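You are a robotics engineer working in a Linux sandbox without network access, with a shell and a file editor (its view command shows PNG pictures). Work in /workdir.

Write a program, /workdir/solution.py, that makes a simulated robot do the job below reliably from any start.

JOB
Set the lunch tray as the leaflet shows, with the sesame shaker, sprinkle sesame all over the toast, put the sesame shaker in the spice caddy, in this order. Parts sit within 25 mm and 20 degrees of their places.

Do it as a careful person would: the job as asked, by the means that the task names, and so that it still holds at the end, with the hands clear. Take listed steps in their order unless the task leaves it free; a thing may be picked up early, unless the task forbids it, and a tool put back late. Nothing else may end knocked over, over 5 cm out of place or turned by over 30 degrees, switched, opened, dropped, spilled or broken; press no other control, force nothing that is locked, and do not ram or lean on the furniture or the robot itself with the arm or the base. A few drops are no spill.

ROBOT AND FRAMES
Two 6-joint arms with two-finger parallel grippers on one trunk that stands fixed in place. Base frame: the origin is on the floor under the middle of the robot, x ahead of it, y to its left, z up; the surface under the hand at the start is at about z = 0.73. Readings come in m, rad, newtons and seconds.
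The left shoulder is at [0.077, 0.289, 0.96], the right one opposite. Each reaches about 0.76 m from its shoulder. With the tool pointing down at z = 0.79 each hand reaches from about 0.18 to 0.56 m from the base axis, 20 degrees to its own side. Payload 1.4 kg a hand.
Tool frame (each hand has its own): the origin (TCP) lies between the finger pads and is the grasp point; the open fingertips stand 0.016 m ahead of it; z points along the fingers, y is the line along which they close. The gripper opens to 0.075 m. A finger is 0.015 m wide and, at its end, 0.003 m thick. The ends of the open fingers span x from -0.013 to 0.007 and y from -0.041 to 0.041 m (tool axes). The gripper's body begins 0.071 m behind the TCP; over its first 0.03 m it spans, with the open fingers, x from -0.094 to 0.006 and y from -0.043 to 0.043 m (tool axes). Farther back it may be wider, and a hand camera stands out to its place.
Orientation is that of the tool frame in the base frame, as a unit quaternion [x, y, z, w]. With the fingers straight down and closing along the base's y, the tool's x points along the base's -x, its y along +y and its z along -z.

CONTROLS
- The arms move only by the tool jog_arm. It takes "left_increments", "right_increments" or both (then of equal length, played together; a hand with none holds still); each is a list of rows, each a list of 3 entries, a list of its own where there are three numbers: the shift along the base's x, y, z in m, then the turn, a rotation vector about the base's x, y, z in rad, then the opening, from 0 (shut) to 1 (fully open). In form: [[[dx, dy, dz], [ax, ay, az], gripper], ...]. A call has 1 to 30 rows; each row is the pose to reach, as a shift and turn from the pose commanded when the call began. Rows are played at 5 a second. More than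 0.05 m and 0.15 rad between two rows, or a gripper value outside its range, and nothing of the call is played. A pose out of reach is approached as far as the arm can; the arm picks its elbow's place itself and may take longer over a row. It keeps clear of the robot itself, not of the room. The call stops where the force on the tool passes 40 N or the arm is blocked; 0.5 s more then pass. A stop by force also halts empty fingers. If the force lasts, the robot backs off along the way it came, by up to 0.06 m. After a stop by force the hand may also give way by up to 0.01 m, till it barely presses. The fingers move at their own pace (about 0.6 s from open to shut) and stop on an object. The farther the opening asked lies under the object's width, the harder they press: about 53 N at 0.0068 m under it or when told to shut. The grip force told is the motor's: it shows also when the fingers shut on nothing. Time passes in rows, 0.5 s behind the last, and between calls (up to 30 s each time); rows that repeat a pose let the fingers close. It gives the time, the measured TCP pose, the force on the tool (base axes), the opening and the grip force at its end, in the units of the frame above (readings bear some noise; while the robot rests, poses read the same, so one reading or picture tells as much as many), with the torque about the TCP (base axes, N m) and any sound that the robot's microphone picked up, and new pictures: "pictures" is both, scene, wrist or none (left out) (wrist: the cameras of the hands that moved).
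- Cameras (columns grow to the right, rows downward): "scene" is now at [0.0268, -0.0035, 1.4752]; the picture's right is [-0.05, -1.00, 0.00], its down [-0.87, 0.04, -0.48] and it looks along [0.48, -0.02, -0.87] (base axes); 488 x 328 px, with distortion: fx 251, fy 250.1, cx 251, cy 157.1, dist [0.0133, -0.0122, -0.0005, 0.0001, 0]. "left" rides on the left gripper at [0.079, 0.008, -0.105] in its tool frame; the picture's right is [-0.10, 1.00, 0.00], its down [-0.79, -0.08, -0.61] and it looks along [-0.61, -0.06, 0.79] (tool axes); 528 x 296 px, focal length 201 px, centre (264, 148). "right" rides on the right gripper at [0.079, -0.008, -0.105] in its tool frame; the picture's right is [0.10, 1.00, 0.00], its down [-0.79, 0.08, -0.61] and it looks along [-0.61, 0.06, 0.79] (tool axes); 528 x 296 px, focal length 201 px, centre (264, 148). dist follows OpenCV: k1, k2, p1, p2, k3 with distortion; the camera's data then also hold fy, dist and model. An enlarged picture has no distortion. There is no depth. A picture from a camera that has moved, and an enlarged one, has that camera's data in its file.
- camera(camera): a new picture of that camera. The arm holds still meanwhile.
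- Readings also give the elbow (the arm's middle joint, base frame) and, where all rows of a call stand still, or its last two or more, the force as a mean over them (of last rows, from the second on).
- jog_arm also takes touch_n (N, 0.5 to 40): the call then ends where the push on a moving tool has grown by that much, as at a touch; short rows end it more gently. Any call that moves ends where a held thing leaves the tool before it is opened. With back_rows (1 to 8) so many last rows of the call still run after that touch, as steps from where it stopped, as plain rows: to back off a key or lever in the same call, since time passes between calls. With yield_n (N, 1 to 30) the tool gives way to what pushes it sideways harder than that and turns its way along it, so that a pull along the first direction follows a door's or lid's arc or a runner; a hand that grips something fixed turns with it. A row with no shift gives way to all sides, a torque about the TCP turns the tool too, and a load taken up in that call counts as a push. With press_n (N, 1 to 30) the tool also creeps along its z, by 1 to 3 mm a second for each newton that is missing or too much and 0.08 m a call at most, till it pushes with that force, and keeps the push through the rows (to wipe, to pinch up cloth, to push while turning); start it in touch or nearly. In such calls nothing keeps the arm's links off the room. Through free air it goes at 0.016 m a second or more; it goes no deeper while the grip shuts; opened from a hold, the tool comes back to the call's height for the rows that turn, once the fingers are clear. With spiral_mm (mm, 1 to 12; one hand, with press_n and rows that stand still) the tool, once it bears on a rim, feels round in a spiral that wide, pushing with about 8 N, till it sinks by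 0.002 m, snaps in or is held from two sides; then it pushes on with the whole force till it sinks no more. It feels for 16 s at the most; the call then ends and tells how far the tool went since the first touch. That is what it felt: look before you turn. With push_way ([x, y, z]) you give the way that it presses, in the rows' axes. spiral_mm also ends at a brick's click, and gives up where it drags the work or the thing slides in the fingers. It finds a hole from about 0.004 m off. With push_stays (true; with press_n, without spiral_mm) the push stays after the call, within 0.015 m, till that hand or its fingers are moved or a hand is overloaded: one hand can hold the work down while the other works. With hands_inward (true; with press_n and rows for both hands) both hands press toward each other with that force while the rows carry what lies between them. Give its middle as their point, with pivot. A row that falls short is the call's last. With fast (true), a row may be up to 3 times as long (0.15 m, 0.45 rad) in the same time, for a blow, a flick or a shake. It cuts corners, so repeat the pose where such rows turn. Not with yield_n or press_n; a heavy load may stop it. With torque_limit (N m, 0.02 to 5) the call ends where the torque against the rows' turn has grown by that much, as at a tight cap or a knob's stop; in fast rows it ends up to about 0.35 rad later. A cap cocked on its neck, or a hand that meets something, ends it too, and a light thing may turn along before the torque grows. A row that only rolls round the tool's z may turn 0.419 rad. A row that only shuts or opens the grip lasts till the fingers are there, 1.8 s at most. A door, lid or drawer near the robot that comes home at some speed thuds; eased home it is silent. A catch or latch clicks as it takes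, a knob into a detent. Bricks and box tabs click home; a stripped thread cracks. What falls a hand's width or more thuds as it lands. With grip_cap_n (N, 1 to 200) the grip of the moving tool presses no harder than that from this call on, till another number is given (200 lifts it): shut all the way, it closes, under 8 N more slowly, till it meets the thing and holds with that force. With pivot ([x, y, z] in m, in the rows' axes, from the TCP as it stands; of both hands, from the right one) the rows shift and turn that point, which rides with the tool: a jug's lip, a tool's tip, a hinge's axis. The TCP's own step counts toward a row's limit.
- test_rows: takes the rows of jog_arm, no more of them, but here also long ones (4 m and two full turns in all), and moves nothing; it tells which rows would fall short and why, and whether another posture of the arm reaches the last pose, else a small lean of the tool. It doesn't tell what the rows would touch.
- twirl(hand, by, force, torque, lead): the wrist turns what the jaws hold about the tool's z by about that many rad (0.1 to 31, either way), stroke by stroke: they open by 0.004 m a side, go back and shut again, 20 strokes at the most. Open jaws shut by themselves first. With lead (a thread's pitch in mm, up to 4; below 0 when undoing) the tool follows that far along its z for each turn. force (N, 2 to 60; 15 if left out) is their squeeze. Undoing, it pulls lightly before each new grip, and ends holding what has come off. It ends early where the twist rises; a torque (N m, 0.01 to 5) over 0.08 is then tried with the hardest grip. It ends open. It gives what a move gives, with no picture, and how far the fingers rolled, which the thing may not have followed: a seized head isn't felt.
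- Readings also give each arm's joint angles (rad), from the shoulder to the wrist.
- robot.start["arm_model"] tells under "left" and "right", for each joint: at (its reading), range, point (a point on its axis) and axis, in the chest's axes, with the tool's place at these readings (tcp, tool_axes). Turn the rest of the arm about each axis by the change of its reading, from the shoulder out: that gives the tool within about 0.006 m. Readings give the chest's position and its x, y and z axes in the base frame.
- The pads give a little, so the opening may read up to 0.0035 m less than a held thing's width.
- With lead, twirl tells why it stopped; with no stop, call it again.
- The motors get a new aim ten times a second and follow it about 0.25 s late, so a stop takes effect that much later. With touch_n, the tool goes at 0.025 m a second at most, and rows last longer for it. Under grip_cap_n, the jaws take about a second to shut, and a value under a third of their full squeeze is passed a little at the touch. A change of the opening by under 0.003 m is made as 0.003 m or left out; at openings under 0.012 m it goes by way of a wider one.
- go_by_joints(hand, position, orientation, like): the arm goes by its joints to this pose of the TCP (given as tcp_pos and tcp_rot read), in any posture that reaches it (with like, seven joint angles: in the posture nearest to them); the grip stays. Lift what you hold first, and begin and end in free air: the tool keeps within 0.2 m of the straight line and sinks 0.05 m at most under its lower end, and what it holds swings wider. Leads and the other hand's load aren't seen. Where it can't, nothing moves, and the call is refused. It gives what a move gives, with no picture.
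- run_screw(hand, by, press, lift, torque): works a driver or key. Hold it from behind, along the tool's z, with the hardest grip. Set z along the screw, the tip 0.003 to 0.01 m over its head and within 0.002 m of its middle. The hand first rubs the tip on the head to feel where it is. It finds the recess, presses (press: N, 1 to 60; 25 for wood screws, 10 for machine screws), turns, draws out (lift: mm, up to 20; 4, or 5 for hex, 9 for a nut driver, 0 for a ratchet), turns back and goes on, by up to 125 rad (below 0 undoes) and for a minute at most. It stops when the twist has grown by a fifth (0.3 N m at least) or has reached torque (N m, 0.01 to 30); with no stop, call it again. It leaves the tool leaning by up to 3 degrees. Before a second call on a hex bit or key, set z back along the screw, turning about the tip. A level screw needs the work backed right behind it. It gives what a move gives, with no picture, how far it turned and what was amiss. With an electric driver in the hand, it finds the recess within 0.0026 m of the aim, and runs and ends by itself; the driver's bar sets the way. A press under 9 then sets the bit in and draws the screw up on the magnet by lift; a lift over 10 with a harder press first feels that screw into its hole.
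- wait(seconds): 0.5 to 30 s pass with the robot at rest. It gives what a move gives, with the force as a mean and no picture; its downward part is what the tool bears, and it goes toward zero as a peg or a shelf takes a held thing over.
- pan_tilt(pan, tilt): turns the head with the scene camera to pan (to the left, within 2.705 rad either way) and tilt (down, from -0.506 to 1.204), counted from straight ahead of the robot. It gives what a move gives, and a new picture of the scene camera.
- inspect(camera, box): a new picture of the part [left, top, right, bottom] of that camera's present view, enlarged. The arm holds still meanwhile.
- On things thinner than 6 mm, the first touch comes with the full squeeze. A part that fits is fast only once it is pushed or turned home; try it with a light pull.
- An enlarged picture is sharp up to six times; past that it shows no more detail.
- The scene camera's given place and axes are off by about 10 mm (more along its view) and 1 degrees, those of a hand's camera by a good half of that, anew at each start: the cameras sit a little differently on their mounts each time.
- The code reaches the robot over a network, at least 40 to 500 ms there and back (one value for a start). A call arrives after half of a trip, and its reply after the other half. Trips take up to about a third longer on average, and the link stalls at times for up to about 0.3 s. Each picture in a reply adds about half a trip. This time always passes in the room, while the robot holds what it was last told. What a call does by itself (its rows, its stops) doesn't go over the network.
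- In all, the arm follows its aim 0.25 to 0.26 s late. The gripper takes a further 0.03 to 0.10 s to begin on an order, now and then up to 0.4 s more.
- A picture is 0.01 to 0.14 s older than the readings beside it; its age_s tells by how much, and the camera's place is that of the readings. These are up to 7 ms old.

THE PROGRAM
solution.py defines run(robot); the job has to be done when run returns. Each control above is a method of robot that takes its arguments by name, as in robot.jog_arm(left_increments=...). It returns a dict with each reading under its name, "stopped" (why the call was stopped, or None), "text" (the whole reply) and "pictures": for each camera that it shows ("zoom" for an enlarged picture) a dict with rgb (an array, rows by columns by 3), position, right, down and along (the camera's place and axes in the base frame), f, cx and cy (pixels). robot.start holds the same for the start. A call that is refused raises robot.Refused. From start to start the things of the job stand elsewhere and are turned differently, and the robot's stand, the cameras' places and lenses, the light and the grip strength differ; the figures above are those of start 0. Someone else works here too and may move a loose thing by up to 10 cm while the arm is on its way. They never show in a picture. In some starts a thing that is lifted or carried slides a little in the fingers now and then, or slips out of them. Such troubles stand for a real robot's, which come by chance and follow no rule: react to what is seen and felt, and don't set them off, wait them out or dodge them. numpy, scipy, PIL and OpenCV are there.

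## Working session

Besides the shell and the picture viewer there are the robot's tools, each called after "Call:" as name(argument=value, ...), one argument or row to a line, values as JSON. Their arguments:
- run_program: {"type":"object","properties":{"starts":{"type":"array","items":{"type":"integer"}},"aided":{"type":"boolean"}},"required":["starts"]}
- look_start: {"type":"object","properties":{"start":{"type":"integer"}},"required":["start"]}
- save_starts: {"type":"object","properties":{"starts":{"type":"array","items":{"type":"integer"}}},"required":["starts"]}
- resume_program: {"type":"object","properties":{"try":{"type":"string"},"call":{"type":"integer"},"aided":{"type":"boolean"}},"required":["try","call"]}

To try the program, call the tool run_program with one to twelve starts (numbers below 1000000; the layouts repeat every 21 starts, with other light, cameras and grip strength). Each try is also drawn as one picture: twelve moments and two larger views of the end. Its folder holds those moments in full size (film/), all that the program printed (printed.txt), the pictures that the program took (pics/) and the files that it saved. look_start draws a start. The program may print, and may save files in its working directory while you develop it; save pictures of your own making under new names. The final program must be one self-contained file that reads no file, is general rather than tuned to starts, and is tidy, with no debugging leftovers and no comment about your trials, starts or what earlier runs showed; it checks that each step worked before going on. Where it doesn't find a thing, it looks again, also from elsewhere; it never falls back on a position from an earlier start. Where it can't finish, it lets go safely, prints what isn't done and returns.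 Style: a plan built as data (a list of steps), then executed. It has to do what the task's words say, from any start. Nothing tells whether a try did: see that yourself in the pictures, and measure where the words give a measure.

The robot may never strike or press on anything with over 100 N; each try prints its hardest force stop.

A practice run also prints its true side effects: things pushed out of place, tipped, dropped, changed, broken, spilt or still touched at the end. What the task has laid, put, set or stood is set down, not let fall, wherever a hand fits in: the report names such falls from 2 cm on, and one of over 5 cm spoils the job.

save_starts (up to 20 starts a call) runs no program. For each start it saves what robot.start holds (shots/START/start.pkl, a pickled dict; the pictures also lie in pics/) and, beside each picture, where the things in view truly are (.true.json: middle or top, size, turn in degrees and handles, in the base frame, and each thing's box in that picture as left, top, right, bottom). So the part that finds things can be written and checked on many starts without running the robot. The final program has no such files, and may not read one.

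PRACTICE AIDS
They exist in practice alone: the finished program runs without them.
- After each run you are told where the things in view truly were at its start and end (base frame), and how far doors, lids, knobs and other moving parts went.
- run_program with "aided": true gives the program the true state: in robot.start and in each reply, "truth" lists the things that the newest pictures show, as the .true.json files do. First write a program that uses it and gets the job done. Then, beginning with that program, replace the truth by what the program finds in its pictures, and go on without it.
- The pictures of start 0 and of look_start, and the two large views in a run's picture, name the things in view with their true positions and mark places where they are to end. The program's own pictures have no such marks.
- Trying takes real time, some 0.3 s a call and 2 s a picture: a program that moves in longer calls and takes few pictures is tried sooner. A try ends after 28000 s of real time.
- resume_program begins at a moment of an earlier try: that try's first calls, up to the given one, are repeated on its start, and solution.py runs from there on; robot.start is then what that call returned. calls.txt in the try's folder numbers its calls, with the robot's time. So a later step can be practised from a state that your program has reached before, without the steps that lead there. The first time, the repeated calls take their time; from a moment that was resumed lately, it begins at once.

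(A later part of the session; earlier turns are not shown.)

```bash
cd /workdir; cat src/e_motion.py src/g_world.py
```

```text
# ---------------------------------------------------------------- one arm

BACKLASH = np.array([0.0007, 0.0035, 0.002, 0.012, 0.009, 0.010])
FLEX = np.array([0.0, 0.0, 0.0, 0.14, 0.21, 0.0])
# What may be wrong with the readings: the arm's stand, the tool, each joint's zero, each joint's passing play.
ERROR_SPREAD = np.array([0.015, 0.015, 0.012, 0.012, 0.012, 0.02] + [0.002] * 3 + [0.007] * 3
                        + [0.002, 0.002, 0.004, 0.04, 0.025, 0.035] + [0.002, 0.002, 0.001, 0.004, 0.004, 0.006])
STAND, TOOL, ZERO, PLAY = (slice(k, k + 6) for k in range(0, 24, 6))
SPARE = 0.05


def joint_line(*stops):
    """Closely spaced joint angles from stop to stop."""
    parts = [np.linspace(a, b, int(abs(b - a).max() / 0.04) + 2) for a, b in zip(stops, stops[1:])]
    return np.vstack(parts)


class Arm:
    """Moves one arm in the frame of the scene camera, and learns from the hand's camera where it truly is."""

    def __init__(self, robot, hand):
        self.robot, self.hand = robot, hand
        self.errors, self.covariance = np.zeros(24), np.diag(ERROR_SPREAD ** 2)
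        self.slack, self.opening = np.zeros(6), OPENING
        self.gains, self.calibrated = np.ones(3), False
        self.held = self.grip = None
        self.q = np.zeros(6)
        self.read(robot.start)
        self.lens = View(robot.start["pictures"][hand])
        self.mount = inverse(chain(hand, self.q)[0]) @ self.lens.given

    def read(self, reply):
        q = np.delete(reply[self.hand + "_joint angles"], 2)
        keep = np.ones(24)
        keep[PLAY] = np.exp(-np.linalg.norm(q - self.q) / 1.0)
        self.errors = self.errors * keep
        self.covariance = self.covariance * np.outer(keep, keep) + np.diag((1 - keep ** 2) * ERROR_SPREAD ** 2)
        self.q, self.width, self.squeeze = q, reply[self.hand + "_width"], reply[self.hand + "_grip_force"]
        return reply

    def feels(self, name, least=0.0):
        """Whether the fingers press on something as wide as the named thing."""
        width = HOLDS[name].width
        return self.squeeze >= least and max(width - 0.007, 0.4 * width) < self.width < width + 0.006

    def model(self, q, errors):
        """The true stand, joint offsets and tool offset under these errors."""
        tool, points, axes = chain(self.hand, q)
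        lever = (points[..., 4, :] + tool[..., :3, 3])[..., None, :] / 2 - points
        offsets = errors[ZERO] + errors[PLAY] + FLEX * np.sum(np.cross(lever, -UP) * axes, -1)
        base = frame(shoulder(self.hand))
        return nudged(base, errors[STAND]) @ inverse(base), offsets, nudged(frame(), errors[TOOL])

    def tool_at(self, q, errors=None):
        stand, offsets, tip = self.model(q, self.errors if errors is None else errors)
        return stand @ chain(self.hand, q + offsets)[0] @ tip

    @property
    def tool(self):
        return self.tool_at(self.q)

    def joints(self, tools):
        """The joint readings that bring the tool to these true poses, and the room left to the limits."""
        stand, _, tip = self.model(self.q, self.errors)
        q, room = joints_for(self.hand, inverse(stand) @ tools @ inverse(tip))
        q = q - self.model(q, self.errors)[1]
        return q, np.minimum(room, np.minimum(q - JOINT_LOW, JOINT_HIGH - q).min(-1))

    def links(self, q):
        """The true tool poses, and the points and axes of the joints."""
        stand, offsets, tip = self.model(q, self.errors)
        tools, points, axes = chain(self.hand, q + offsets)
        return stand @ tools @ tip, apply(stand, points), axes

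    def camera(self):
        """Where the hand's camera should be, that pose's covariance, and how it changes with the errors."""
        pose = self.tool @ self.mount
        slopes = np.array([gap(pose, self.tool_at(self.q, self.errors + 1e-4 * e) @ self.mount) / 1e-4
                           for e in np.eye(24)]).T
        return pose, slopes @ self.covariance @ slopes.T, slopes

    def learn(self, found, information):
        """Takes in the camera's pose that a picture gave, fitted with camera() as its prior."""
        expected, spread, slopes = self.camera()
        gain = self.covariance @ slopes.T @ np.linalg.inv(spread)
        left = np.linalg.inv(np.linalg.inv(spread) + information)
        self.errors = self.errors + gain @ gap(expected, found)
        self.covariance = self.covariance - gain @ (spread - left) @ gain.T

    def play(self, joints, rests=2, **options):
        """One call through these joint angles, with the joints' backlash taken up."""
        start, last, rows = chain(self.hand, self.q + BACKLASH * self.slack)[0], self.q, []
        for q in joints:
            self.slack, last = np.clip(self.slack + (q - last) / 0.003, -1, 1), q
            step = gap(start, chain(self.hand, q + BACKLASH * self.slack)[0])
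            rows.append([step[:3].tolist(), step[3:].tolist(), self.opening / OPENING])
        try:
            reply = self.read(self.robot.jog_arm(**{self.hand + "_increments": rows + rows[-1:] * rests}, **options))
        except self.robot.Refused as refusal:
            raise Trouble(f"a move was refused: {refusal}")
        if self.held and not self.feels(self.held, 0.4 * bool(reply["stopped"])):
            name, self.held = self.held, None
            raise Slip(name)
        if "out of reach" in reply["text"] or reply["stopped"] and "grip_cap_n" not in options:
            raise Trouble(f"the {self.hand} arm was stopped: {reply['stopped'] or 'out of reach'}")
        return reply

    def follow(self, path, speed=0.04):
        """Along closely spaced joint angles, setting off and stopping gently; speed is in metres per row."""
        path = np.vstack([self.q, np.clip(path, JOINT_LOW + 0.02, JOINT_HIGH - 0.02)])
        tools = chain(self.hand, path)[0]
        steps = np.maximum(np.linalg.norm(np.diff(tools[:, :3, 3], axis=0), axis=1),
                           0.35 * np.linalg.norm(rotvec(tools[1:, :3, :3] @ inverse(tools[:-1])[:, :3, :3]), axis=1))
        along = np.r_[0, np.cumsum(steps + 1e-9)]
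        calls = int(along[-1] / (17 * speed)) + 1
        share = np.linspace(0, 1, int(1.5 * along[-1] / calls / speed) + 3)[1:]
        for k in range(calls):
            stations = (k + share ** 2 * (3 - 2 * share)) * along[-1] / calls
            self.play(np.transpose([np.interp(stations, along, q) for q in path.T]), rests=2 * (k == calls - 1))

    def reach(self, tool, speed=0.015, within=0.0015):
        """Straight to a true pose nearby, going after what is left of the way."""
        q, room = self.joints(tool)
        if room < 0:
            raise Trouble("a pose is out of reach")
        for _ in range(3):
            self.follow(joint_line(self.q, q), speed)
            if np.linalg.norm(gap(self.tool, tool) * [1, 1, 1, 0.08, 0.08, 0.04]) < within:
                break

    def creep(self, point, *shifts):
        """Takes a point that rides on the hand through small shifts. The wrist, which has much play, stays as it is."""
        _, points, axes = self.links(self.q)
        steps = np.array(shifts) @ np.linalg.inv(np.cross(axes[:3], point - points[:3]))
        self.follow(self.q + np.pad(steps, ((0, 0), (0, 3))), 0.004)

    def fingers(self, opening, force=200):
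        self.opening = float(np.clip(opening, 0, OPENING))
        self.play([self.q], rests=1 if opening else 7, grip_cap_n=force)

    def box_round(self, point, width):
        """The part of the hand's picture, that many pixels wide, that shows a point."""
        self.lens.pose = self.tool @ self.mount
        half = self.lens.size * width / self.lens.size[0] / 2
        middle = np.clip(self.lens.project(point), half, self.lens.size - half)
        return np.r_[middle - half, middle + half].astype(int).tolist()

    def view(self, box=None):
        """What the hand's camera sees, all of it or enlarged, with the hand itself blocked out."""
        reply = self.robot.inspect(camera=self.hand, box=box) if box else self.robot.camera(camera=self.hand)
        view = View(reply["pictures"]["zoom" if box else self.hand], self.gains, self.mount)
        margin = int(view.f / 70) + 1
        for side, k in product((-1, 1), range(len(FINGER) - 1)):
            view.block(finger_corners(self.width, side)[4 * k:4 * k + 8], margin)
        view.block(BODY_CORNERS, margin)
        view.pose = self.tool @ self.mount
        return view


# ---------------------------------------------------------------- knowing where things are

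HEAD = (-0.08, 1.0)
SEARCH_ORDER = ("tray", "leaflet", "plate", "toast", "bowl", "milk", "jelly", "mandarin", "salad", "spoon", "straw",
                "shaker", "caddy")
STANDS = {"spoon": ("rest", 0.012), "straw": ("holder", 0.005)}
LOOKOUTS = ((0.40, 0.35), (0.40, 0.05), (0.52, 0.30))
ROBOT_POINTS = grid(np.linspace(-0.1, 0.16, 6), np.linspace(-0.44, 0.44, 30), [0.03, 0.128])


class World:
    """The poses of the things, kept up to date from the scene camera and the hands' cameras."""

    def __init__(self, robot):
        self.robot = robot
        self.arms = [Arm(robot, hand) for hand in SIDE]
        self.poses = {"robot": frame([0, 0, TABLE])}
        self.missing, self.taken, self.doubted = set(SEARCH_ORDER), set(), {}
        self.eye = self.gains = self.boxes = self.lens = self.plain = None
        self.top, self.sprinkled = 0.0, False

    def held(self):
        return [arm.held for arm in self.arms if arm.held]

    def shaped(self):
        """The things whose outlines can be fitted."""
        unfit = ["leaflet", "toast"] + [name for name in riders("milk", self.poses) if name not in self.held()]
        return {name: pose for name, pose in self.poses.items() if name in SHAPES and name not in unfit}

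    def forget(self, name):
        self.missing |= {name} & set(SEARCH_ORDER)
        self.poses = without(self.poses, name)

    def put(self, name, pose):
        """Records a thing's pose, and that of what rides on it or holds it."""
        for rider in riders(name, self.poses):
            self.poses[rider] = pose @ inverse(self.poses[name]) @ self.poses[rider]
        if name in STANDS and name not in self.taken:
            self.poses[STANDS[name][0]] = pose
        self.poses[name] = pose

    def scene_view(self):
        """The table in one sharp picture, with the robot blocked out."""
        if self.boxes is None:
            whole = self.lens = View(self.robot.pan_tilt(pan=HEAD[0], tilt=HEAD[1])["pictures"]["scene"])
            width, height = (whole.size * 0.35).astype(int)
            top = int(np.clip(whole.project([0.93, 0, TABLE])[1], 0, whole.size[1] - 2 * height))
            self.boxes = [[int(u), v, int(u + width), int(v + height)] for v in (top, int(top + height - 4))
                          for u in np.linspace(0, whole.size[0] - width, 3)]
        picture = stitch([self.robot.inspect(camera="scene", box=box)["pictures"]["zoom"] for box in self.boxes])
        if self.gains is None:
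            self.gains = white_balance(picture)
        view = View(picture, self.gains, self.eye)
        view.blocked = cv2.dilate((picture["rgb"].max(2) == 0).astype(np.float32), np.ones((5, 5)))
        view.block(apply(self.poses["robot"], ROBOT_POINTS), 10)
        cube = grid([-0.05, 0.05], [-0.05, 0.05], [-0.05, 0.05])
        for arm in self.arms:
            tool, joints, _ = arm.links(arm.q)
            stations = np.vstack([joints[1:5], tool[:3, 3]])
            for a, b in zip(stations, stations[1:]):
                view.block(np.vstack([a + cube, b + cube]))
        return view

    def find(self, view, name):
        """A thing's upright pose in a view, sought where it was and then on the whole table; None if it isn't there."""
        if name == "straw" and "straw" in self.taken and "milk" in self.poses and sticks_out(view, self.poses["milk"]):
            return shifted(self.poses["milk"], SEAT * UP)
        stand, lift = STANDS.get(name, (None, 0.0))
        regions = [self.square(name, 0.14), (TABLE_LOW, TABLE_HIGH)]
        if name == "toast":
            regions = [self.square("plate", 0.025)]
        elif name == "straw" and name in self.taken:
            regions = [self.square(stand, 0.02)]
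        elif name in self.taken and name in self.lost():
            regions = []
        yaws = np.arange(-2.2, -0.9, 0.025) if name == "leaflet" else None
        for low, high in filter(None, regions):
            score, pose = detect(view, name, low, high, TABLE + lift, yaws)
            if score > SHAPES[name].needs:
                if stand and name in self.taken and np.linalg.norm((pose - self.poses[stand])[:2, 3]) > 0.03:
                    lift = 0.0
                if name not in ("tray", "caddy", "leaflet"):
                    pose[2, 3] = floor_under(pose[:3, 3], self.poses) + lift
                if name == "tray":
                    facing = yaw_of(self.poses[name]) if name in self.poses else np.radians(-125)
                    pose[:3, :3] = about(2, facing + wrap(yaw_of(pose) - facing, np.pi))
                return pose
        return None

    def square(self, name, half):
        """Two corners of a square round a thing's last known place, if it has one."""
        return (self.poses[name][:2, 3] - half, self.poses[name][:2, 3] + half) if name in self.poses else None

    def scan(self, view, names, camera=None):
        """Finds the named things in a view, each where no other has been found, and fits them to their outlines."""
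        blocked, covers, found = view.blocked, {}, []
        for name in SEARCH_ORDER:
            view.blocked = np.max([blocked, *[cover for other, cover in covers.items()
                                              if other != "leaflet" or name not in ("straw", "shaker")]], 0)
            pose = self.find(view, name) if name in names else None
            if pose is not None:
                self.put(name, pose)
                found.append(name)
            if (pose is not None or name not in names and name in self.poses) and name not in ("tray", "plate", "shaker"):
                body = "plate" if name == "toast" else name
                covers[name] = view.mask(apply(self.poses[body], SHAPES[body].points))
        view.blocked = blocked
        spreads = {name: looseness(0.008, 0, 0, 0.1 * bool(SHAPES[name].period)) for name in found if name in self.shaped()}
        if spreads:
            poses, _, _ = fit(view, self.shaped(), spreads, camera)
            for name in spreads:
                self.put(name, poses[name])
        gone = {name for name in names if name not in self.poses or self.in_sight(view, name)}
        self.missing = (self.missing | gone) - set(found)

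    def in_sight(self, view, name):
        """Whether most of a thing would be in a view if it were still where it was."""
        return sample(view.blocked, view.project(apply(self.poses[name], SHAPES[name].points)), 1.0).mean() < 0.25

    def survey(self):
        """Parks the empty hands and finds everything anew."""
        for arm in self.arms:
            if not arm.held:
                self.park(arm)
        view = self.scene_view()
        if self.eye is None:
            self.scan(view, SEARCH_ORDER, (view.given, looseness(0.001, 0.015, 0.02, 0.001)))
            self.eye = self.lens.pose = view.pose
        self.top = table_top(view, self.top)
        self.scan(view, [name for name in SEARCH_ORDER if name not in self.held()])
        for arm in self.arms:
            if not arm.calibrated:
                self.require("tray")
                self.calibrate(arm)
        for name in self.lost():
            self.locate(name, view)

    def lookouts(self):
        """Views of the table from elsewhere, by the cameras of the empty hands."""
        for (x, y), arm in product(LOOKOUTS, self.arms[::-1]):
            if arm.calibrated and not arm.held:
                self.go(arm, arm.joints(frame([x, y * SIDE[arm.hand], 0.96], about(1, -0.5) @ DOWN))[0])
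                self.look(arm)
                view = self.hand_view(arm)
                self.park(arm)
                yield view

    def require(self, name):
        """Makes sure that a thing has been found, with the hands' cameras if the scene camera doesn't show it."""
        for view in self.lookouts() if name in self.missing - set(self.lost()) else []:
            self.scan(view, [name])
            if name not in self.missing:
                break
        if name in self.missing or name not in self.poses:
            raise Trouble(f"the {name} isn't found")

    def lost(self):
        """The missing things that may have toppled."""
        return [name for name in FALLS if name in self.missing and not {name, fallen(name)} & set(self.held())]

    def locate(self, name, scene):
        """Finds a lost thing however it lies: roughly in one view, then well with two more from a hand's camera."""
        self.forget(name)
        self.forget(fallen(name))
        middle = FALLS[name].length / 2 * UP
        for view in concatenated([scene], self.lookouts()):
            score, pose = max([best_pose([view], name, point, self.poses, self.top)
                               for point in likely_points(view, name, self.poses, self.top)], key=itemgetter(0))
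            if score > 0.08:
                point = apply(pose, middle)
                score, pose = best_pose(self.close_views(point, [view]), name, point, self.poses, self.top)
                if score > 0.15:
                    break
        else:
            return
        if tilt_of(pose) < 0.25:
            foot = apply(pose, middle) - middle
            floor = floor_under(foot, self.poses)
            self.put(name, frame(np.r_[foot[:2], foot[2] if foot[2] > floor + 0.008 else floor], upright(pose)[:3, :3]))
            self.missing.discard(name)
        else:
            self.poses[fallen(name)] = pose @ inverse(FALLS[name].lying)

    def close_views(self, point, views):
        """The views of a point and two more, from other sides, by the nearer hand's camera."""
        arm = min(self.arms, key=lambda arm: bool(arm.held) + np.linalg.norm(point - shoulder(arm.hand)))
        for _ in range(2):
            self.go(arm, vantage(arm, point, views, self.poses))
            self.look(arm)
            views = [*views, self.hand_view(arm, arm.box_round(point, 240))]
        self.park(arm)
        return views

    def seed_counts(self):
        """How many seeds lie round each of the toast's spots."""
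        toast, cell = self.poses["toast"], 0.0006
        middle = self.lens.project(toast[:3, 3] + 0.02 * UP)
        box = np.r_[middle - [51, 34], middle + [51, 34]].astype(int).tolist()
        view = View(self.robot.inspect(camera="scene", box=box)["pictures"]["zoom"], self.gains, self.eye)
        corner = toast[:2, 3] - 0.1
        seeds = specks(view.plan_view(view.rgb, toast[2, 3] + 0.02, corner, (334, 334), cell)) * cell + corner
        counts = np.sum(np.linalg.norm(seeds[:, None] - apply(toast, TOAST_SPOTS)[:, :2], axis=2) < 0.016, 0)
        if self.plain is None:
            self.plain = counts
        return counts - self.plain

    def go(self, arm, joints):
        arm.follow(joint_line(*route(arm, joints, self.poses, arm.width)))

    def park(self, arm):
        side = SIDE[arm.hand]
        joints = joints_for(arm.hand, frame([0.10, 0.62 * side, 0.94], about(2, 1.45 * side) @ DOWN))[0]
        if abs(joints - arm.q).max() > 0.15:
            self.go(arm, joints)

    def hand_view(self, arm, box=None):
        view = arm.view(box)
        view.block(apply(self.poses["robot"], ROBOT_POINTS), 4)
        return view

    def look(self, arm, target=None):
        """Fits the hand's camera and the things that it sees to each other; tells how well each was seen."""
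        view = self.hand_view(arm)
        expected, spread, _ = arm.camera()
        if arm.held:
            self.put(arm.held, arm.tool @ inverse(arm.grip))
        poses = self.shaped()
        spreads = {name: looseness(0.005 if name in (target, "caddy") else 0.002, 0.0005, 0.003,
                                   0.03 * bool(SHAPES[name].period))
                   for name in poses if name != arm.held and name not in self.missing}
        spreads["tray"] = looseness(0.001, 0.0005, 0.002, 0.005)
        unsure = np.sqrt(np.trace(spread[3:, 3:]))
        if unsure > 0.02:
            align(view, {name: poses[name] for name in spreads}, min(2.5 * unsure, 0.16))
        poses, seen, information = fit(view, poses, spreads, (expected, spread))
        if target in seen and seen[target][1] > 10 and seen[target][0] < (0.15 if arm.held else 0.3):
            self.doubt(target)
        arm.learn(view.pose, information)
        for name in spreads:
            if seen[name][0] > 0.5:
                self.put(name, poses[name])
        if arm.held:
            seen[arm.held] = self.feel(arm, view)
        return seen

    def doubt(self, name):
        """Breaks a step off because a thing isn't seen, unless it has been found there again since the last time."""
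        place = self.poses[name][:3, 3]
        if np.linalg.norm(place - self.doubted.get(name, 0.0)) > 0.008:
            self.doubted[name] = place
            raise Trouble(f"the {name} isn't where it was")

    def feel(self, arm, view):
        """Fits the held thing's pose in the hand."""
        name, pose = arm.held, arm.tool @ inverse(arm.grip)
        lever = arm.tool[:3, 3] - pose[:3, 3]
        spread = looseness(0.003, 0.002, HOLDS[name].sag, 0.05 * bool(SHAPES[name].period or HOLDS[name].flare), lever)
        poses, seen, _ = fit(view, {name: pose}, {name: spread}, reaches=(12, 8, 5, 3, 2, 2))
        if seen[name][0] > 0.4:
            arm.grip = inverse(poses[name]) @ arm.tool
        self.put(name, arm.tool @ inverse(arm.grip))
        return seen[name]

    def calibrate(self, arm):
        """Finds the place of a hand's camera from the fingertips, and the arm's errors from three views of the tray."""
        side, middle = SIDE[arm.hand], self.poses["tray"][:3, 3]
        spot = np.array([np.clip(middle[0] - 0.08, 0.27, 0.38), middle[1] + 0.04 * side, 0.89])
        arm.opening, mount = OPENING, None
        for roll, tilt in ((0.0, 0.0), (-0.9, -0.25), (0.6, -0.3)):
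            goal = arm.joints(frame(spot, about(2, side * roll) @ about(1, tilt) @ DOWN))[0]
            arm.follow(joint_line(*route(arm, goal, self.poses, OPENING)))
            if mount is None:
                reply = self.robot.inspect(camera=arm.hand, box=[158, 60, 370, 179])
                arm.gains = white_balance(reply["pictures"]["zoom"])
                mount = fit_mount(View(reply["pictures"]["zoom"], arm.gains), chain(arm.hand, arm.q)[0], arm.width)
                arm.mount = arm.mount if mount is None else mount
            self.look(arm)
        arm.calibrated = True
        self.poses["robot"] = arm.model(arm.q, arm.errors)[0] @ frame([0, 0, TABLE])
        self.park(arm)
```

```bash
cd /workdir; cat src/f_plan.py
```

```text
# ---------------------------------------------------------------- keeping clear

SAFE_HEIGHT = TABLE + 0.15
PAD_X = -0.001


def finger_points(width):
    levels = [0.016, 0.006, -0.004, -0.017, -0.03, -0.043, -0.056, -0.075]
    x0, x1, thick = (np.interp(np.negative(levels), -FINGER[:, 0], column) for column in FINGER.T[1:])
    return np.array([[x, side * (width / 2 + t), z] for z, a, b, t in zip(levels, x0, x1, thick)
                     for x in np.linspace(a, b, int((b - a) / 0.018) + 2) for side in (-1, 1)])


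def hand_balls(arm, q):
    """Centres and radii of balls round the gripper's body, its camera, the wrist and the forearm."""
    tools, joints, axes = arm.links(q)
    body = grid([-0.078, -0.055, -0.031, -0.008], [-0.028, 0.0, 0.028], [-0.088])
    stalk = [[0.025, 0, -0.112], [0.05, 0, -0.112], [0.087, 0.008 * SIDE[arm.hand], -0.115], [-0.044, 0, -0.125]]
    motor = SIDE[arm.hand] * axes[:, 4]
    links = np.stack([joints[:, 4], joints[:, 4] + 0.04 * motor, joints[:, 4] + 0.07 * motor, joints[:, 3],
                      0.7 * joints[:, 3] + 0.3 * joints[:, 2]], 1)
    radii = np.r_[[0.023] * len(body), 0.018, 0.018, 0.027, 0.042, 0.046, 0.044, 0.042, 0.056, 0.05]
    return np.concatenate([apply(tools, np.vstack([body, stalk])), links], 1), radii


def thing_points(name):
    """Points round the foot and the top of a thing, in its own frame."""
    if name in HULLS:
        return HULLS[name]
    rings = [oblong(s.half_x, s.half_y, s.corner, z, s.x) for s in SOLIDS[name] for z in (0.0, s.top)]
    return np.unique(np.vstack(rings).round(4), axis=0)


def offsets(points, poses, near):
    """For each solid: which of the points are near it, how far they are beside it, and how far above it."""
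    for name, pose in poses.items():
        local = (points - pose[:3, 3]).astype(np.float32) @ pose[:3, :3].astype(np.float32)
        for s in SOLIDS[name]:
            x, y, above = abs(local[:, 0] - s.x) - s.half_x, abs(local[:, 1] - s.y) - s.half_y, local[:, 2] - s.top
            which = np.flatnonzero((x < near) & (y < near) & (above < near))
            x, y = x[which] + s.corner, y[which] + s.corner
            beside = np.hypot(np.maximum(x, 0), np.maximum(y, 0)) + np.minimum(np.maximum(x, y), 0) - s.corner
            yield which, abs(beside + s.wall / 2) - s.wall / 2 if s.wall else beside, above[which]


def clearance(points, poses, radii=0.0, most=0.03):
    """The least distance between each set of balls (sets x balls x 3) and the table or any thing."""
    flat = points.reshape(-1, 3)
    distance = flat[:, 2] - TABLE
    for which, beside, above in offsets(flat, poses, most + np.max(radii)):
        distance[which] = np.minimum(distance[which], np.maximum(beside, above))
    return np.minimum((distance.reshape(points.shape[:-1]) - radii).min(-1), most)


def rise_needed(points, poses, radii=0.0, margin=0.012):
    """How far each set of balls has to rise to pass over everything with a margin."""
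    flat, room = points.reshape(-1, 3), np.broadcast_to(radii, points.shape[:-1]).ravel() + margin
    rise = TABLE + room - flat[:, 2]
    for which, beside, above in offsets(flat, poses, room.max() + 0.05):
        rise[which] = np.maximum(rise[which], np.where(beside < room[which], room[which] - above, -1.0))
    return rise.reshape(points.shape[:-1]).max(-1)


def hand_clearance(arm, q, width, poses, touching=None):
    """The hand's clearance at these joint angles; only its fingers may come to the thing that it is touching."""
    others = {name: pose for name, pose in poses.items() if name != touching}
    points = finger_points(width)
    fingers = apply(arm.tool_at(q), points) + np.outer(0.006 * ramp(points[:, 2], -0.03, 0.0), UP)
    centres, radii = hand_balls(arm, q)
    return np.minimum(clearance(fingers, others), clearance(centres, poses, radii))


def lift_needed(arm, name, grip, things, poses, margin=0.012, guess=0.04):
    """How far each pose of a held thing has to rise, at a guess by that much, till it and the hand are clear."""
    carried = np.vstack([thing_points(name), apply(grip, finger_points(HOLDS[name].width))])
    centres, radii = hand_balls(arm, arm.joints(shifted(things, guess * UP) @ grip)[0])
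    return np.maximum(rise_needed(apply(things, carried), poses, margin=margin),
                      rise_needed(centres - guess * UP, poses, radii, margin - 0.002))


# ---------------------------------------------------------------- routes

def way_back(tools):
    """The shift that draws each hand back and raises it by 1."""
    way = UP - 2 * tools[..., :3, 2] * (tools[..., 2:3, 2] < -0.3)
    return way / way[..., 2:]


def raised(arm, q, height=SAFE_HEIGHT, inward=0.0):
    """Joint angles with the hand drawn back till all of it is over that height, as far as the joints allow."""
    tool = arm.tool_at(q)
    centres, radii = hand_balls(arm, q[None])
    rise = max(height - min(tool[2, 3] - 0.02, (centres[0, :, 2] - radii).min()), 0.0)
    out = unit((tool[:3, 3] - shoulder(arm.hand)) * [1, 1, 0])
    q = arm.joints(shifted(tool, rise * way_back(tool) - inward * out))[0]
    return np.clip(q, JOINT_LOW + [0.1, 0.1, 0.5, 0.1, 0.1, 0.1], JOINT_HIGH - 0.1)


def route(arm, goal, poses, width):
    """Stops that take the empty hand up, across and down to the goal's joint angles without touching anything.

    A hand that starts too near to something only has to get no nearer.
    """
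    best = (np.inf, None)
    for extra, pull_first, pull_last in product((0.0, 0.05), (0.0, 0.08, 0.2), (0.0, 0.08, 0.2)):
        first = [raised(arm, arm.q, SAFE_HEIGHT + extra * (k > 0), pull_first * (k > 0)) for k in range(2)]
        last = [raised(arm, goal, SAFE_HEIGHT + extra * (k < 1), pull_last * (k < 1)) for k in range(2)]
        stops = [arm.q, *first, *last, goal]
        room = hand_clearance(arm, joint_line(*stops[1:-1]), width, poses)
        cost = abs(np.diff(stops, axis=0)).max(1).sum() - 200 * room.min() - 50 * room.mean()
        if np.all(room > np.minimum(np.maximum.accumulate(room) - 0.002, 0.004)) and cost < best[0]:
            best = (cost, stops)
        if room.min() >= 0.03:
            break
    if best[1] is None:
        raise Trouble("no clear way for the hand")
    return best[1]


def vantage(arm, point, views, poses):
    """Joint angles from which the hand's camera looks down on a point, from a side that other views lack."""
    headings, tilts, rolls = grid(np.arange(12) * np.pi / 6, [0.0, 0.25, 0.5, 0.75], np.arange(8) * np.pi / 4).T
    tools = frame(point, about(2, headings) @ about(1, tilts) @ about(2, rolls) @ DOWN) @ frame([-0.008, 0.0, -0.13])
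    q, room = arm.joints(tools)
    sights = unit((tools @ arm.mount)[:, :3, 3] - point)
    likeness = np.max([sights @ unit(view.pose[:3, 3] - point) for view in views], 0) + 2 * ramp(sights[:, 2], 0.85, 0.0)
    costs = np.where((room > 2 * SPARE) & (hand_clearance(arm, q, OPENING, poses) >= 0.025), likeness, np.inf)
    if np.isinf(costs.min()):
        raise Trouble("no place to look from")
    return q[np.argmin(costs)]


def carry_route(arm, name, grip, start, goal, poses):
    """Joint angles that carry an upright thing from over start to over goal as low as the things between allow.

    Returns the cost, the joint angles and the heights over start and goal; None where there is no such way.
    """
    t = np.linspace(0, 1, 41)
    chord = goal[:3, 3] - start[:3, 3]
    side = np.cross(UP, chord) / (np.linalg.norm(chord[:2]) + 1e-6)
    spin = wrap(yaw_of(goal) - yaw_of(start))
    ways = [(0.0, 0.0)] + [(size * sign, size * sign * skew) for size in (0.05, 0.1, 0.17) for sign in (-1, 1)
                           for skew in (0.0, -0.6, 0.6)]
    best = None
    for angle, (bow, skew) in product((spin, spin - 2 * np.pi * np.sign(spin)), ways):
        bulge = bow * np.sin(np.pi * t) + skew * np.sin(2 * np.pi * t)
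        things = frame(start[:3, 3] + np.outer(t, chord) + np.outer(bulge, side), about(2, yaw_of(start) + t * angle))
        things[:, 2, 3] = TABLE
        if arm.joints(shifted(things, 0.04 * UP) @ grip)[1].min() < -0.1:
            continue
        rise = lift_needed(arm, name, grip, things, poses)
        rise[[0, -1]] = np.maximum(rise[[0, -1]], np.array([start[2, 3], goal[2, 3]]) - TABLE + 0.012)
        length = np.linalg.norm(np.diff(things[:, :3, 3], axis=0), axis=1).sum() + 0.1 * abs(angle)
        rise = np.max(rise - 0.5 * np.maximum(abs(t[:, None] - t) * length - 0.02, 0), 1)
        q, room = arm.joints(shifted(things, np.outer(rise, UP)) @ grip)
        cost = 0.25 * length + 3 * rise.max() + 3 * rise.mean() + max(0.15 - room.min(), 0)
        if room.min() > SPARE / 2 and abs(np.diff(q, axis=0)).max() < 0.4 and (best is None or cost < best[0]):
            best = (cost, q, TABLE + rise[[0, -1]])
    return best


def swing_route(arm, name, grip, start, goal, poses):
    """Joint angles that tip a held thing from one posture to another, clear of all else; None if there are none."""
    things = arm.tool_at(np.linspace(start, goal, 25)) @ inverse(grip)
    rise = np.maximum(lift_needed(arm, name, grip, things, poses, 0.016, 0.0), 0)
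    rise = np.max(rise - 0.008 * np.maximum(abs(np.arange(25)[:, None] - np.arange(25)) - 1, 0), 1)
    q, room = arm.joints(shifted(things, np.outer(rise, UP)) @ grip)
    tilts = tilt_of(things)
    return joint_line(start, *q, goal) if room.min() > 0 and tilts.max() < tilts[[0, -1]].max() + 0.05 else None


# ---------------------------------------------------------------- grips

ASKEW = 0.2  # a held thing that is tilted by more has to be righted before it is carried
TILTS = np.radians([0, 12, -12, 24, -24, 33, -33, 41, -41, 47, -47, 52, -52, 56, -56])


def grips_for(name):
    """Tool poses in the thing's frame, and what each costs for not being square to it."""
    hold, grips, costs = HOLDS[name], [], []
    for point, lean, tilt, flip in product(hold.points, hold.leans, TILTS, (0.0, np.pi)):
        square = about(0, lean - hold.flare)
        rotation = square @ about(1, tilt) @ about(2, flip) @ DOWN
        lowest = max(((square.T @ rotation) @ [x, 0, FINGER[0, 0]])[2] for x in FINGER[0, 1:3])
        centre = ((square.T @ rotation) @ [PAD_X, 0, FINGER[0, 0]])[2]
        reach = hold.depth + (centre - lowest) * (hold.depth < 0.005)
        tip = point + reach * (square @ -UP if hold.flare or hold.depth < 0.005 else rotation[:, 2])
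        grips.append(frame(tip - rotation @ [PAD_X, 0, FINGER[0, 0]], rotation))
        costs.append(0.5 * tilt ** 2 + 2 * abs(lean) + 10 * np.linalg.norm(np.subtract(point, hold.points[0])))
    return np.array(grips), np.array(costs)


def spins_of(name):
    return frame(rotation=about(2, np.arange(HOLDS[name].spins) * 2 * np.pi / HOLDS[name].spins))


def standoff(name, thing, tools):
    """The tool poses drawn back from a grip till the fingertips are clear over the thing."""
    rise = thing[2, 3] + SOLIDS[name][0].top + 0.035 - tools[..., 2, 3]
    way = np.cross(tools[..., :3, 1], np.cross(UP, tools[..., :3, 1])) if HOLDS[name].width < 0.015 else way_back(tools)
    return shifted(tools, way * (rise / way[..., 2])[..., None])


def release_width(name):
    return min(max(HOLDS[name].width + 0.009, 0.013), HOLDS[name].opening)


def release_pose(name, thing, grips):
    """The tool poses that hold a thing at its place, or as little over it as keeps the fingertips off the floor."""
    lowest = apply(grips, finger_points(release_width(name)))[..., 2].min(-1)
    return shifted(thing @ grips, np.maximum(-lowest, 0)[..., None] * UP)


def grip_costs(arm, name, thing, tools, width, poses, spare=SPARE):
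    """What it costs to come down to each tool pose at a thing, by the room to joint limits and to other things."""
    shape, tools = tools.shape[:-2], tools.reshape(-1, 4, 4)
    (q, room), (q_over, room_over) = arm.joints(tools), arm.joints(standoff(name, thing, tools))
    room = np.minimum(room, room_over)
    costs, able = np.full(len(tools), np.inf), np.flatnonzero(room > spare)
    if len(able):
        poses = dict(poses, **{name: thing})
        free = np.minimum(*[hand_clearance(arm, joints[able], width, poses, name) for joints in (q, q_over)])
        costs[able] = np.where(free > 0.1 * spare - 0.003, 3 * ramp(free, 0.014, 0.0) ** 2 + 2 * ramp(room[able], 0.3, 0.0) ** 2, np.inf)
    return costs.reshape(shape)


def cocked(name, rotation):
    """The turn of a thing about its grip point that shutting fingers give it when they come askew by that much."""
    point = frame(HOLDS[name].points[0])
    return point @ frame(rotation=turn(rotation)) @ inverse(point)


def righted(arm, name, grip, pose, poses, source=None):
    """An upright pose near that of a held thing, clear of all else, with the way there; None if there is none.

    Where an upright pose is given as a source, the thing can be carried from that one to it.
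    """
    start, level = arm.joints(pose @ grip)[0], upright(pose)
    level[2, 3] = TABLE
    shifts = grid(*[np.linspace(-0.16, 0.16, 9)] * 2, [0.0])
    things = (shifted(level, shifts)[:, None] @ frame(rotation=about(2, np.linspace(-2.8, 2.8, 15)))).reshape(-1, 4, 4)
    things = shifted(things, np.outer(lift_needed(arm, name, grip, things, poses), UP))
    q, room = arm.joints(things @ grip)
    costs = abs(q - start).max(1) + 10 * things[:, 2, 3] + np.where(room > 2 * SPARE, ramp(room, 0.3, 0.0), np.inf)
    if source is not None:
        costs += 0.3 * abs(q - arm.joints(source @ grip)[0]).sum(1)
    for k in ever_sparser(costs):
        way = swing_route(arm, name, grip, start, q[k], poses)
        if way is not None and (source is None or carry_route(arm, name, grip, source, things[k], poses)):
            return things[k], way
    return None


def ever_sparser(costs, count=16):
    """The flat indices of the lowest finite cost and of ever more widely spaced higher ones."""
    ranks = np.arange(count) ** 2
    return np.argsort(costs, None)[ranks[ranks < np.isfinite(costs).sum()]]


class Choice(NamedTuple):
    """How to take a thing: the tool's pose in its frame, and how the thing turns as the fingers shut."""
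    cost: float
    arm: Arm
    grip: np.ndarray
    cock: np.ndarray


def choose_grip(arms, name, start, goal, poses, further=None):
    """The cheapest way to both take the thing at start and set it at goal; None if there is none.

    further(arm, grip) is what a grip costs for the work between the two. A goal of None only asks for lifting it.
    """
    grips, costs = grips_for(name)
    spins, options = spins_of(name), []
    standing = {other: pose for other, pose in poses.items() if other != name}
    others = without(poses, name)
    yaws, end = np.arange(len(spins)) * 2 * np.pi / len(spins), start if goal is None else goal
    turning = 0.15 * abs(wrap(yaw_of(end) - yaw_of(start) + yaws - yaws[:, None]))
    for arm, askew in product(arms, HOLDS[name].askew):
        cock = spins @ cocked(name, askew) @ inverse(spins)
        take = grip_costs(arm, name, start, start @ (cock @ spins)[:, None] @ grips, HOLDS[name].opening, standing)
        leave = 0.0 if goal is None else grip_costs(
            arm, name, goal, release_pose(name, goal, spins[:, None] @ grips), release_width(name), others)
        total = take[:, None] + leave + turning[..., None] + costs + 20 * np.linalg.norm(askew)
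        for g in np.flatnonzero(np.isfinite(total).any((0, 1))) if further else []:
            total[..., g] += further(arm, grips[g])
        for i, j, g in zip(*np.unravel_index(ever_sparser(total), total.shape)):
            options.append((Choice(total[i, j, g], arm, spins[i] @ grips[g], cock[i]), end @ spins[j] @ inverse(spins[i])))
    for choice, end in sorted(options, key=lambda option: option[0].cost):
        lifted = (start @ choice.cock,)
        if tilt_of(start @ choice.cock) > ASKEW:
            lifted = righted(choice.arm, name, choice.grip, start @ choice.cock, others)
        if lifted and goal is None:
            return choice
        way = lifted and carry_route(choice.arm, name, choice.grip, upright(lifted[0]), end, others)
        if way:
            return choice._replace(cost=choice.cost + way[0])
    return None


def free_spots(name, poses, top):
    """Points of the table and the tray where a thing can stand well clear of all else."""
    spots = grid(np.arange(0.24, 0.62, 0.02), np.arange(-0.56, 0.50, 0.02), [TABLE])
    spots[:, 2] = [floor_under(spot, poses) for spot in spots]
    radius = np.linalg.norm(thing_points(name)[:, :2], axis=1).max() + 0.016
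    foot = lathe(*[(r, 0.003) for r in np.linspace(0, radius, 8)])[::3]
    inland = on_table(top, spots[:, None] + circle(radius + 0.002, 0.0, 12)).all(1)
    return spots[inland & (clearance(spots[:, None] + foot, without(poses, name)) > 0.002)]


def floor_under(point, poses):
    """The height of what a thing with its middle at that point stands on."""
    for name in ("caddy", "tray"):
        floor = SOLIDS[name][0]
        if name in poses and np.all(abs(apply(inverse(poses[name]), point)[:2]) < floor[:2]):
            return TABLE + floor.top
    return TABLE


def spread_out(spots, count, spacing=0.05):
    """The first spots of a list that keep some distance from each other."""
    chosen = []
    for spot in spots:
        if len(chosen) < count and all(np.linalg.norm(spot - other) > spacing for other in chosen):
            chosen.append(spot)
    return chosen


def choose_relay(arms, name, goal, poses, top, further=None):
    """A free pose that one grip can bring the thing to, and another from there to its goal; None if there is none."""
    start, options = poses[name], []
    spots, near = free_spots(name, poses, top), (start if goal is None else goal)[:2, 3]
    spots = spots[np.argsort(np.linalg.norm(spots[:, :2] - (near + [0.36, -0.1]) / 2, axis=1))]
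    turns = np.arange(8) * np.pi / 4 if goal is None else [0.0, 0.5, -0.5] if SHAPES[name].period else [0.0]
    for spot, turned in product(spread_out(spots, 40), turns):
        pose = frame(spot, about(2, yaw_of(start) + turned))
        second = choose_grip(arms, name, pose, goal, dict(without(poses, name), **{name: pose}), further)
        first = second and choose_grip(arms, name, start, pose, poses)
        if first:
            options.append((first.cost + second.cost, pose))
        if len(options) == 5:
            break
    return min(options, key=itemgetter(0))[1] if options else None


def in_the_way(arms, name, goal, poses):
    """What can be lifted and leaves no room to take the named thing, or to set it at its goal; None if nothing does."""
    start = poses[name]
    goal = goal if choose_grip(arms, name, start, None, poses) else None
    near = (start if goal is None else goal)[:2, 3]
    others = set(without(poses, name)) & {"bowl", "salad", "milk", "mandarin", "jelly", "spoon"}
    for other in sorted(others, key=lambda other: np.linalg.norm(poses[other][:2, 3] - near))[:3]:
        frees = choose_grip(arms, name, start, goal, without(poses, other))
        if frees and choose_grip(arms, other, poses[other], None, poses):
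            return other
    return None


def sight_cost(arm, grip):
    """What a grip on the straw costs for the view that the hand's camera has of its tip."""
    camera = grip @ arm.mount
    tip = inverse(camera)[:3, 3]
    slant = np.linalg.norm(camera[:2, 3]) / camera[2, 3]
    return slant ** 2 if 0 < slant < 2.2 and -0.68 < tip[1] / tip[2] < -0.2 else np.inf


# ---------------------------------------------------------------- tipping the shaker

DRY_TIP, LEAST_TIP, USUAL_TIP, MOST_TIP = np.radians([106, 121, 132, 138])
MOUTH = np.array([0.0, 0.0, 0.086])
SHAKE = frame([0.0, 0.0, -0.045])
LEAD = np.array([0.015, 0.0, 0.0])
INWARD = 0.8  # seeds bounce, so the aim lies nearer to the toast's middle than the spot does
TOAST_SPOTS = np.array([(0.035 * x, 0.032 * y, 0.02) for x, y in (
    (0, 0), (-1, -1), (1, -1), (1, 1), (-1, 1), (-1, 0), (0, -1), (1, 0), (0, 1))])


def tipped(toast, spots, tips, heading, spin):
    """The shaker's poses that strew seeds on each of the toast's spots, tipped by each of the tips.

    It tips toward heading and is turned by spin about its own axis; for columns of these there are rows of poses.
    """
    rotations = about(2, heading) @ about(1, tips) @ about(2, spin)
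    mouths = apply(toast, spots * [INWARD, INWARD, 1]) - about(2, heading) @ LEAD
    return frame(mouths - rotations @ MOUTH, rotations)


def cleared(arm, grip, shakers, poses):
    """The shaker's poses raised till it and the hand are clear of everything, at both ends of a shake."""
    flat, others = shakers.reshape(-1, 4, 4), without(poses, "shaker")
    rise = np.maximum(*[lift_needed(arm, "shaker", grip, flat @ stroke, others, margin, 0.07)
                        for stroke, margin in ((frame(), 0.018), (SHAKE, 0.012))])
    return shifted(flat, np.outer(rise, UP)).reshape(shakers.shape)


def choose_pour(arm, grip, poses, tip=USUAL_TIP):
    """The cheapest way to tip the shaker that far over the toast: its cost, and its heading and spin."""
    ways = np.array(list(product(np.arange(36) * np.pi / 18, repeat=2)))
    spots = np.tile(TOAST_SPOTS[1:5], (2, 1))
    shakers = tipped(poses["toast"], spots, np.repeat([tip, DRY_TIP], 4), ways[:, :1], ways[:, 1:])
    q, room = arm.joints(shifted(shakers, 0.07 * UP) @ grip)
    able = (room.min(1) > 0) & (np.ptp(q, axis=1).max(1) < 1.3)
    if not able.any():
        return np.inf, None
    shakers = cleared(arm, grip, shakers[able], poses)
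    room = arm.joints(np.hstack([shakers, shakers[:, :4] @ SHAKE]) @ grip)[1].min(1)
    fall = apply(shakers[:, :4], [MOUTH])[..., 0, 2] - apply(poses["toast"], spots[:4])[:, 2]
    costs = np.where((room > SPARE) & (fall.max(1) < 0.13), 40 * fall.mean(1) + 2 * ramp(room, 0.3, 0.0) ** 2, np.inf)
    return costs.min(), ways[able][np.argmin(costs)]


def farthest_pour(arm, poses, wish):
    """The way to tip the held shaker as nearly as far as wished, and how far that is."""
    for tip in np.arange(min(wish, MOST_TIP), LEAST_TIP - 0.05, -np.radians(1)):
        cost, way = choose_pour(arm, arm.grip, poses, tip)
        if np.isfinite(cost):
            return way, tip
    return None, 0.0
```

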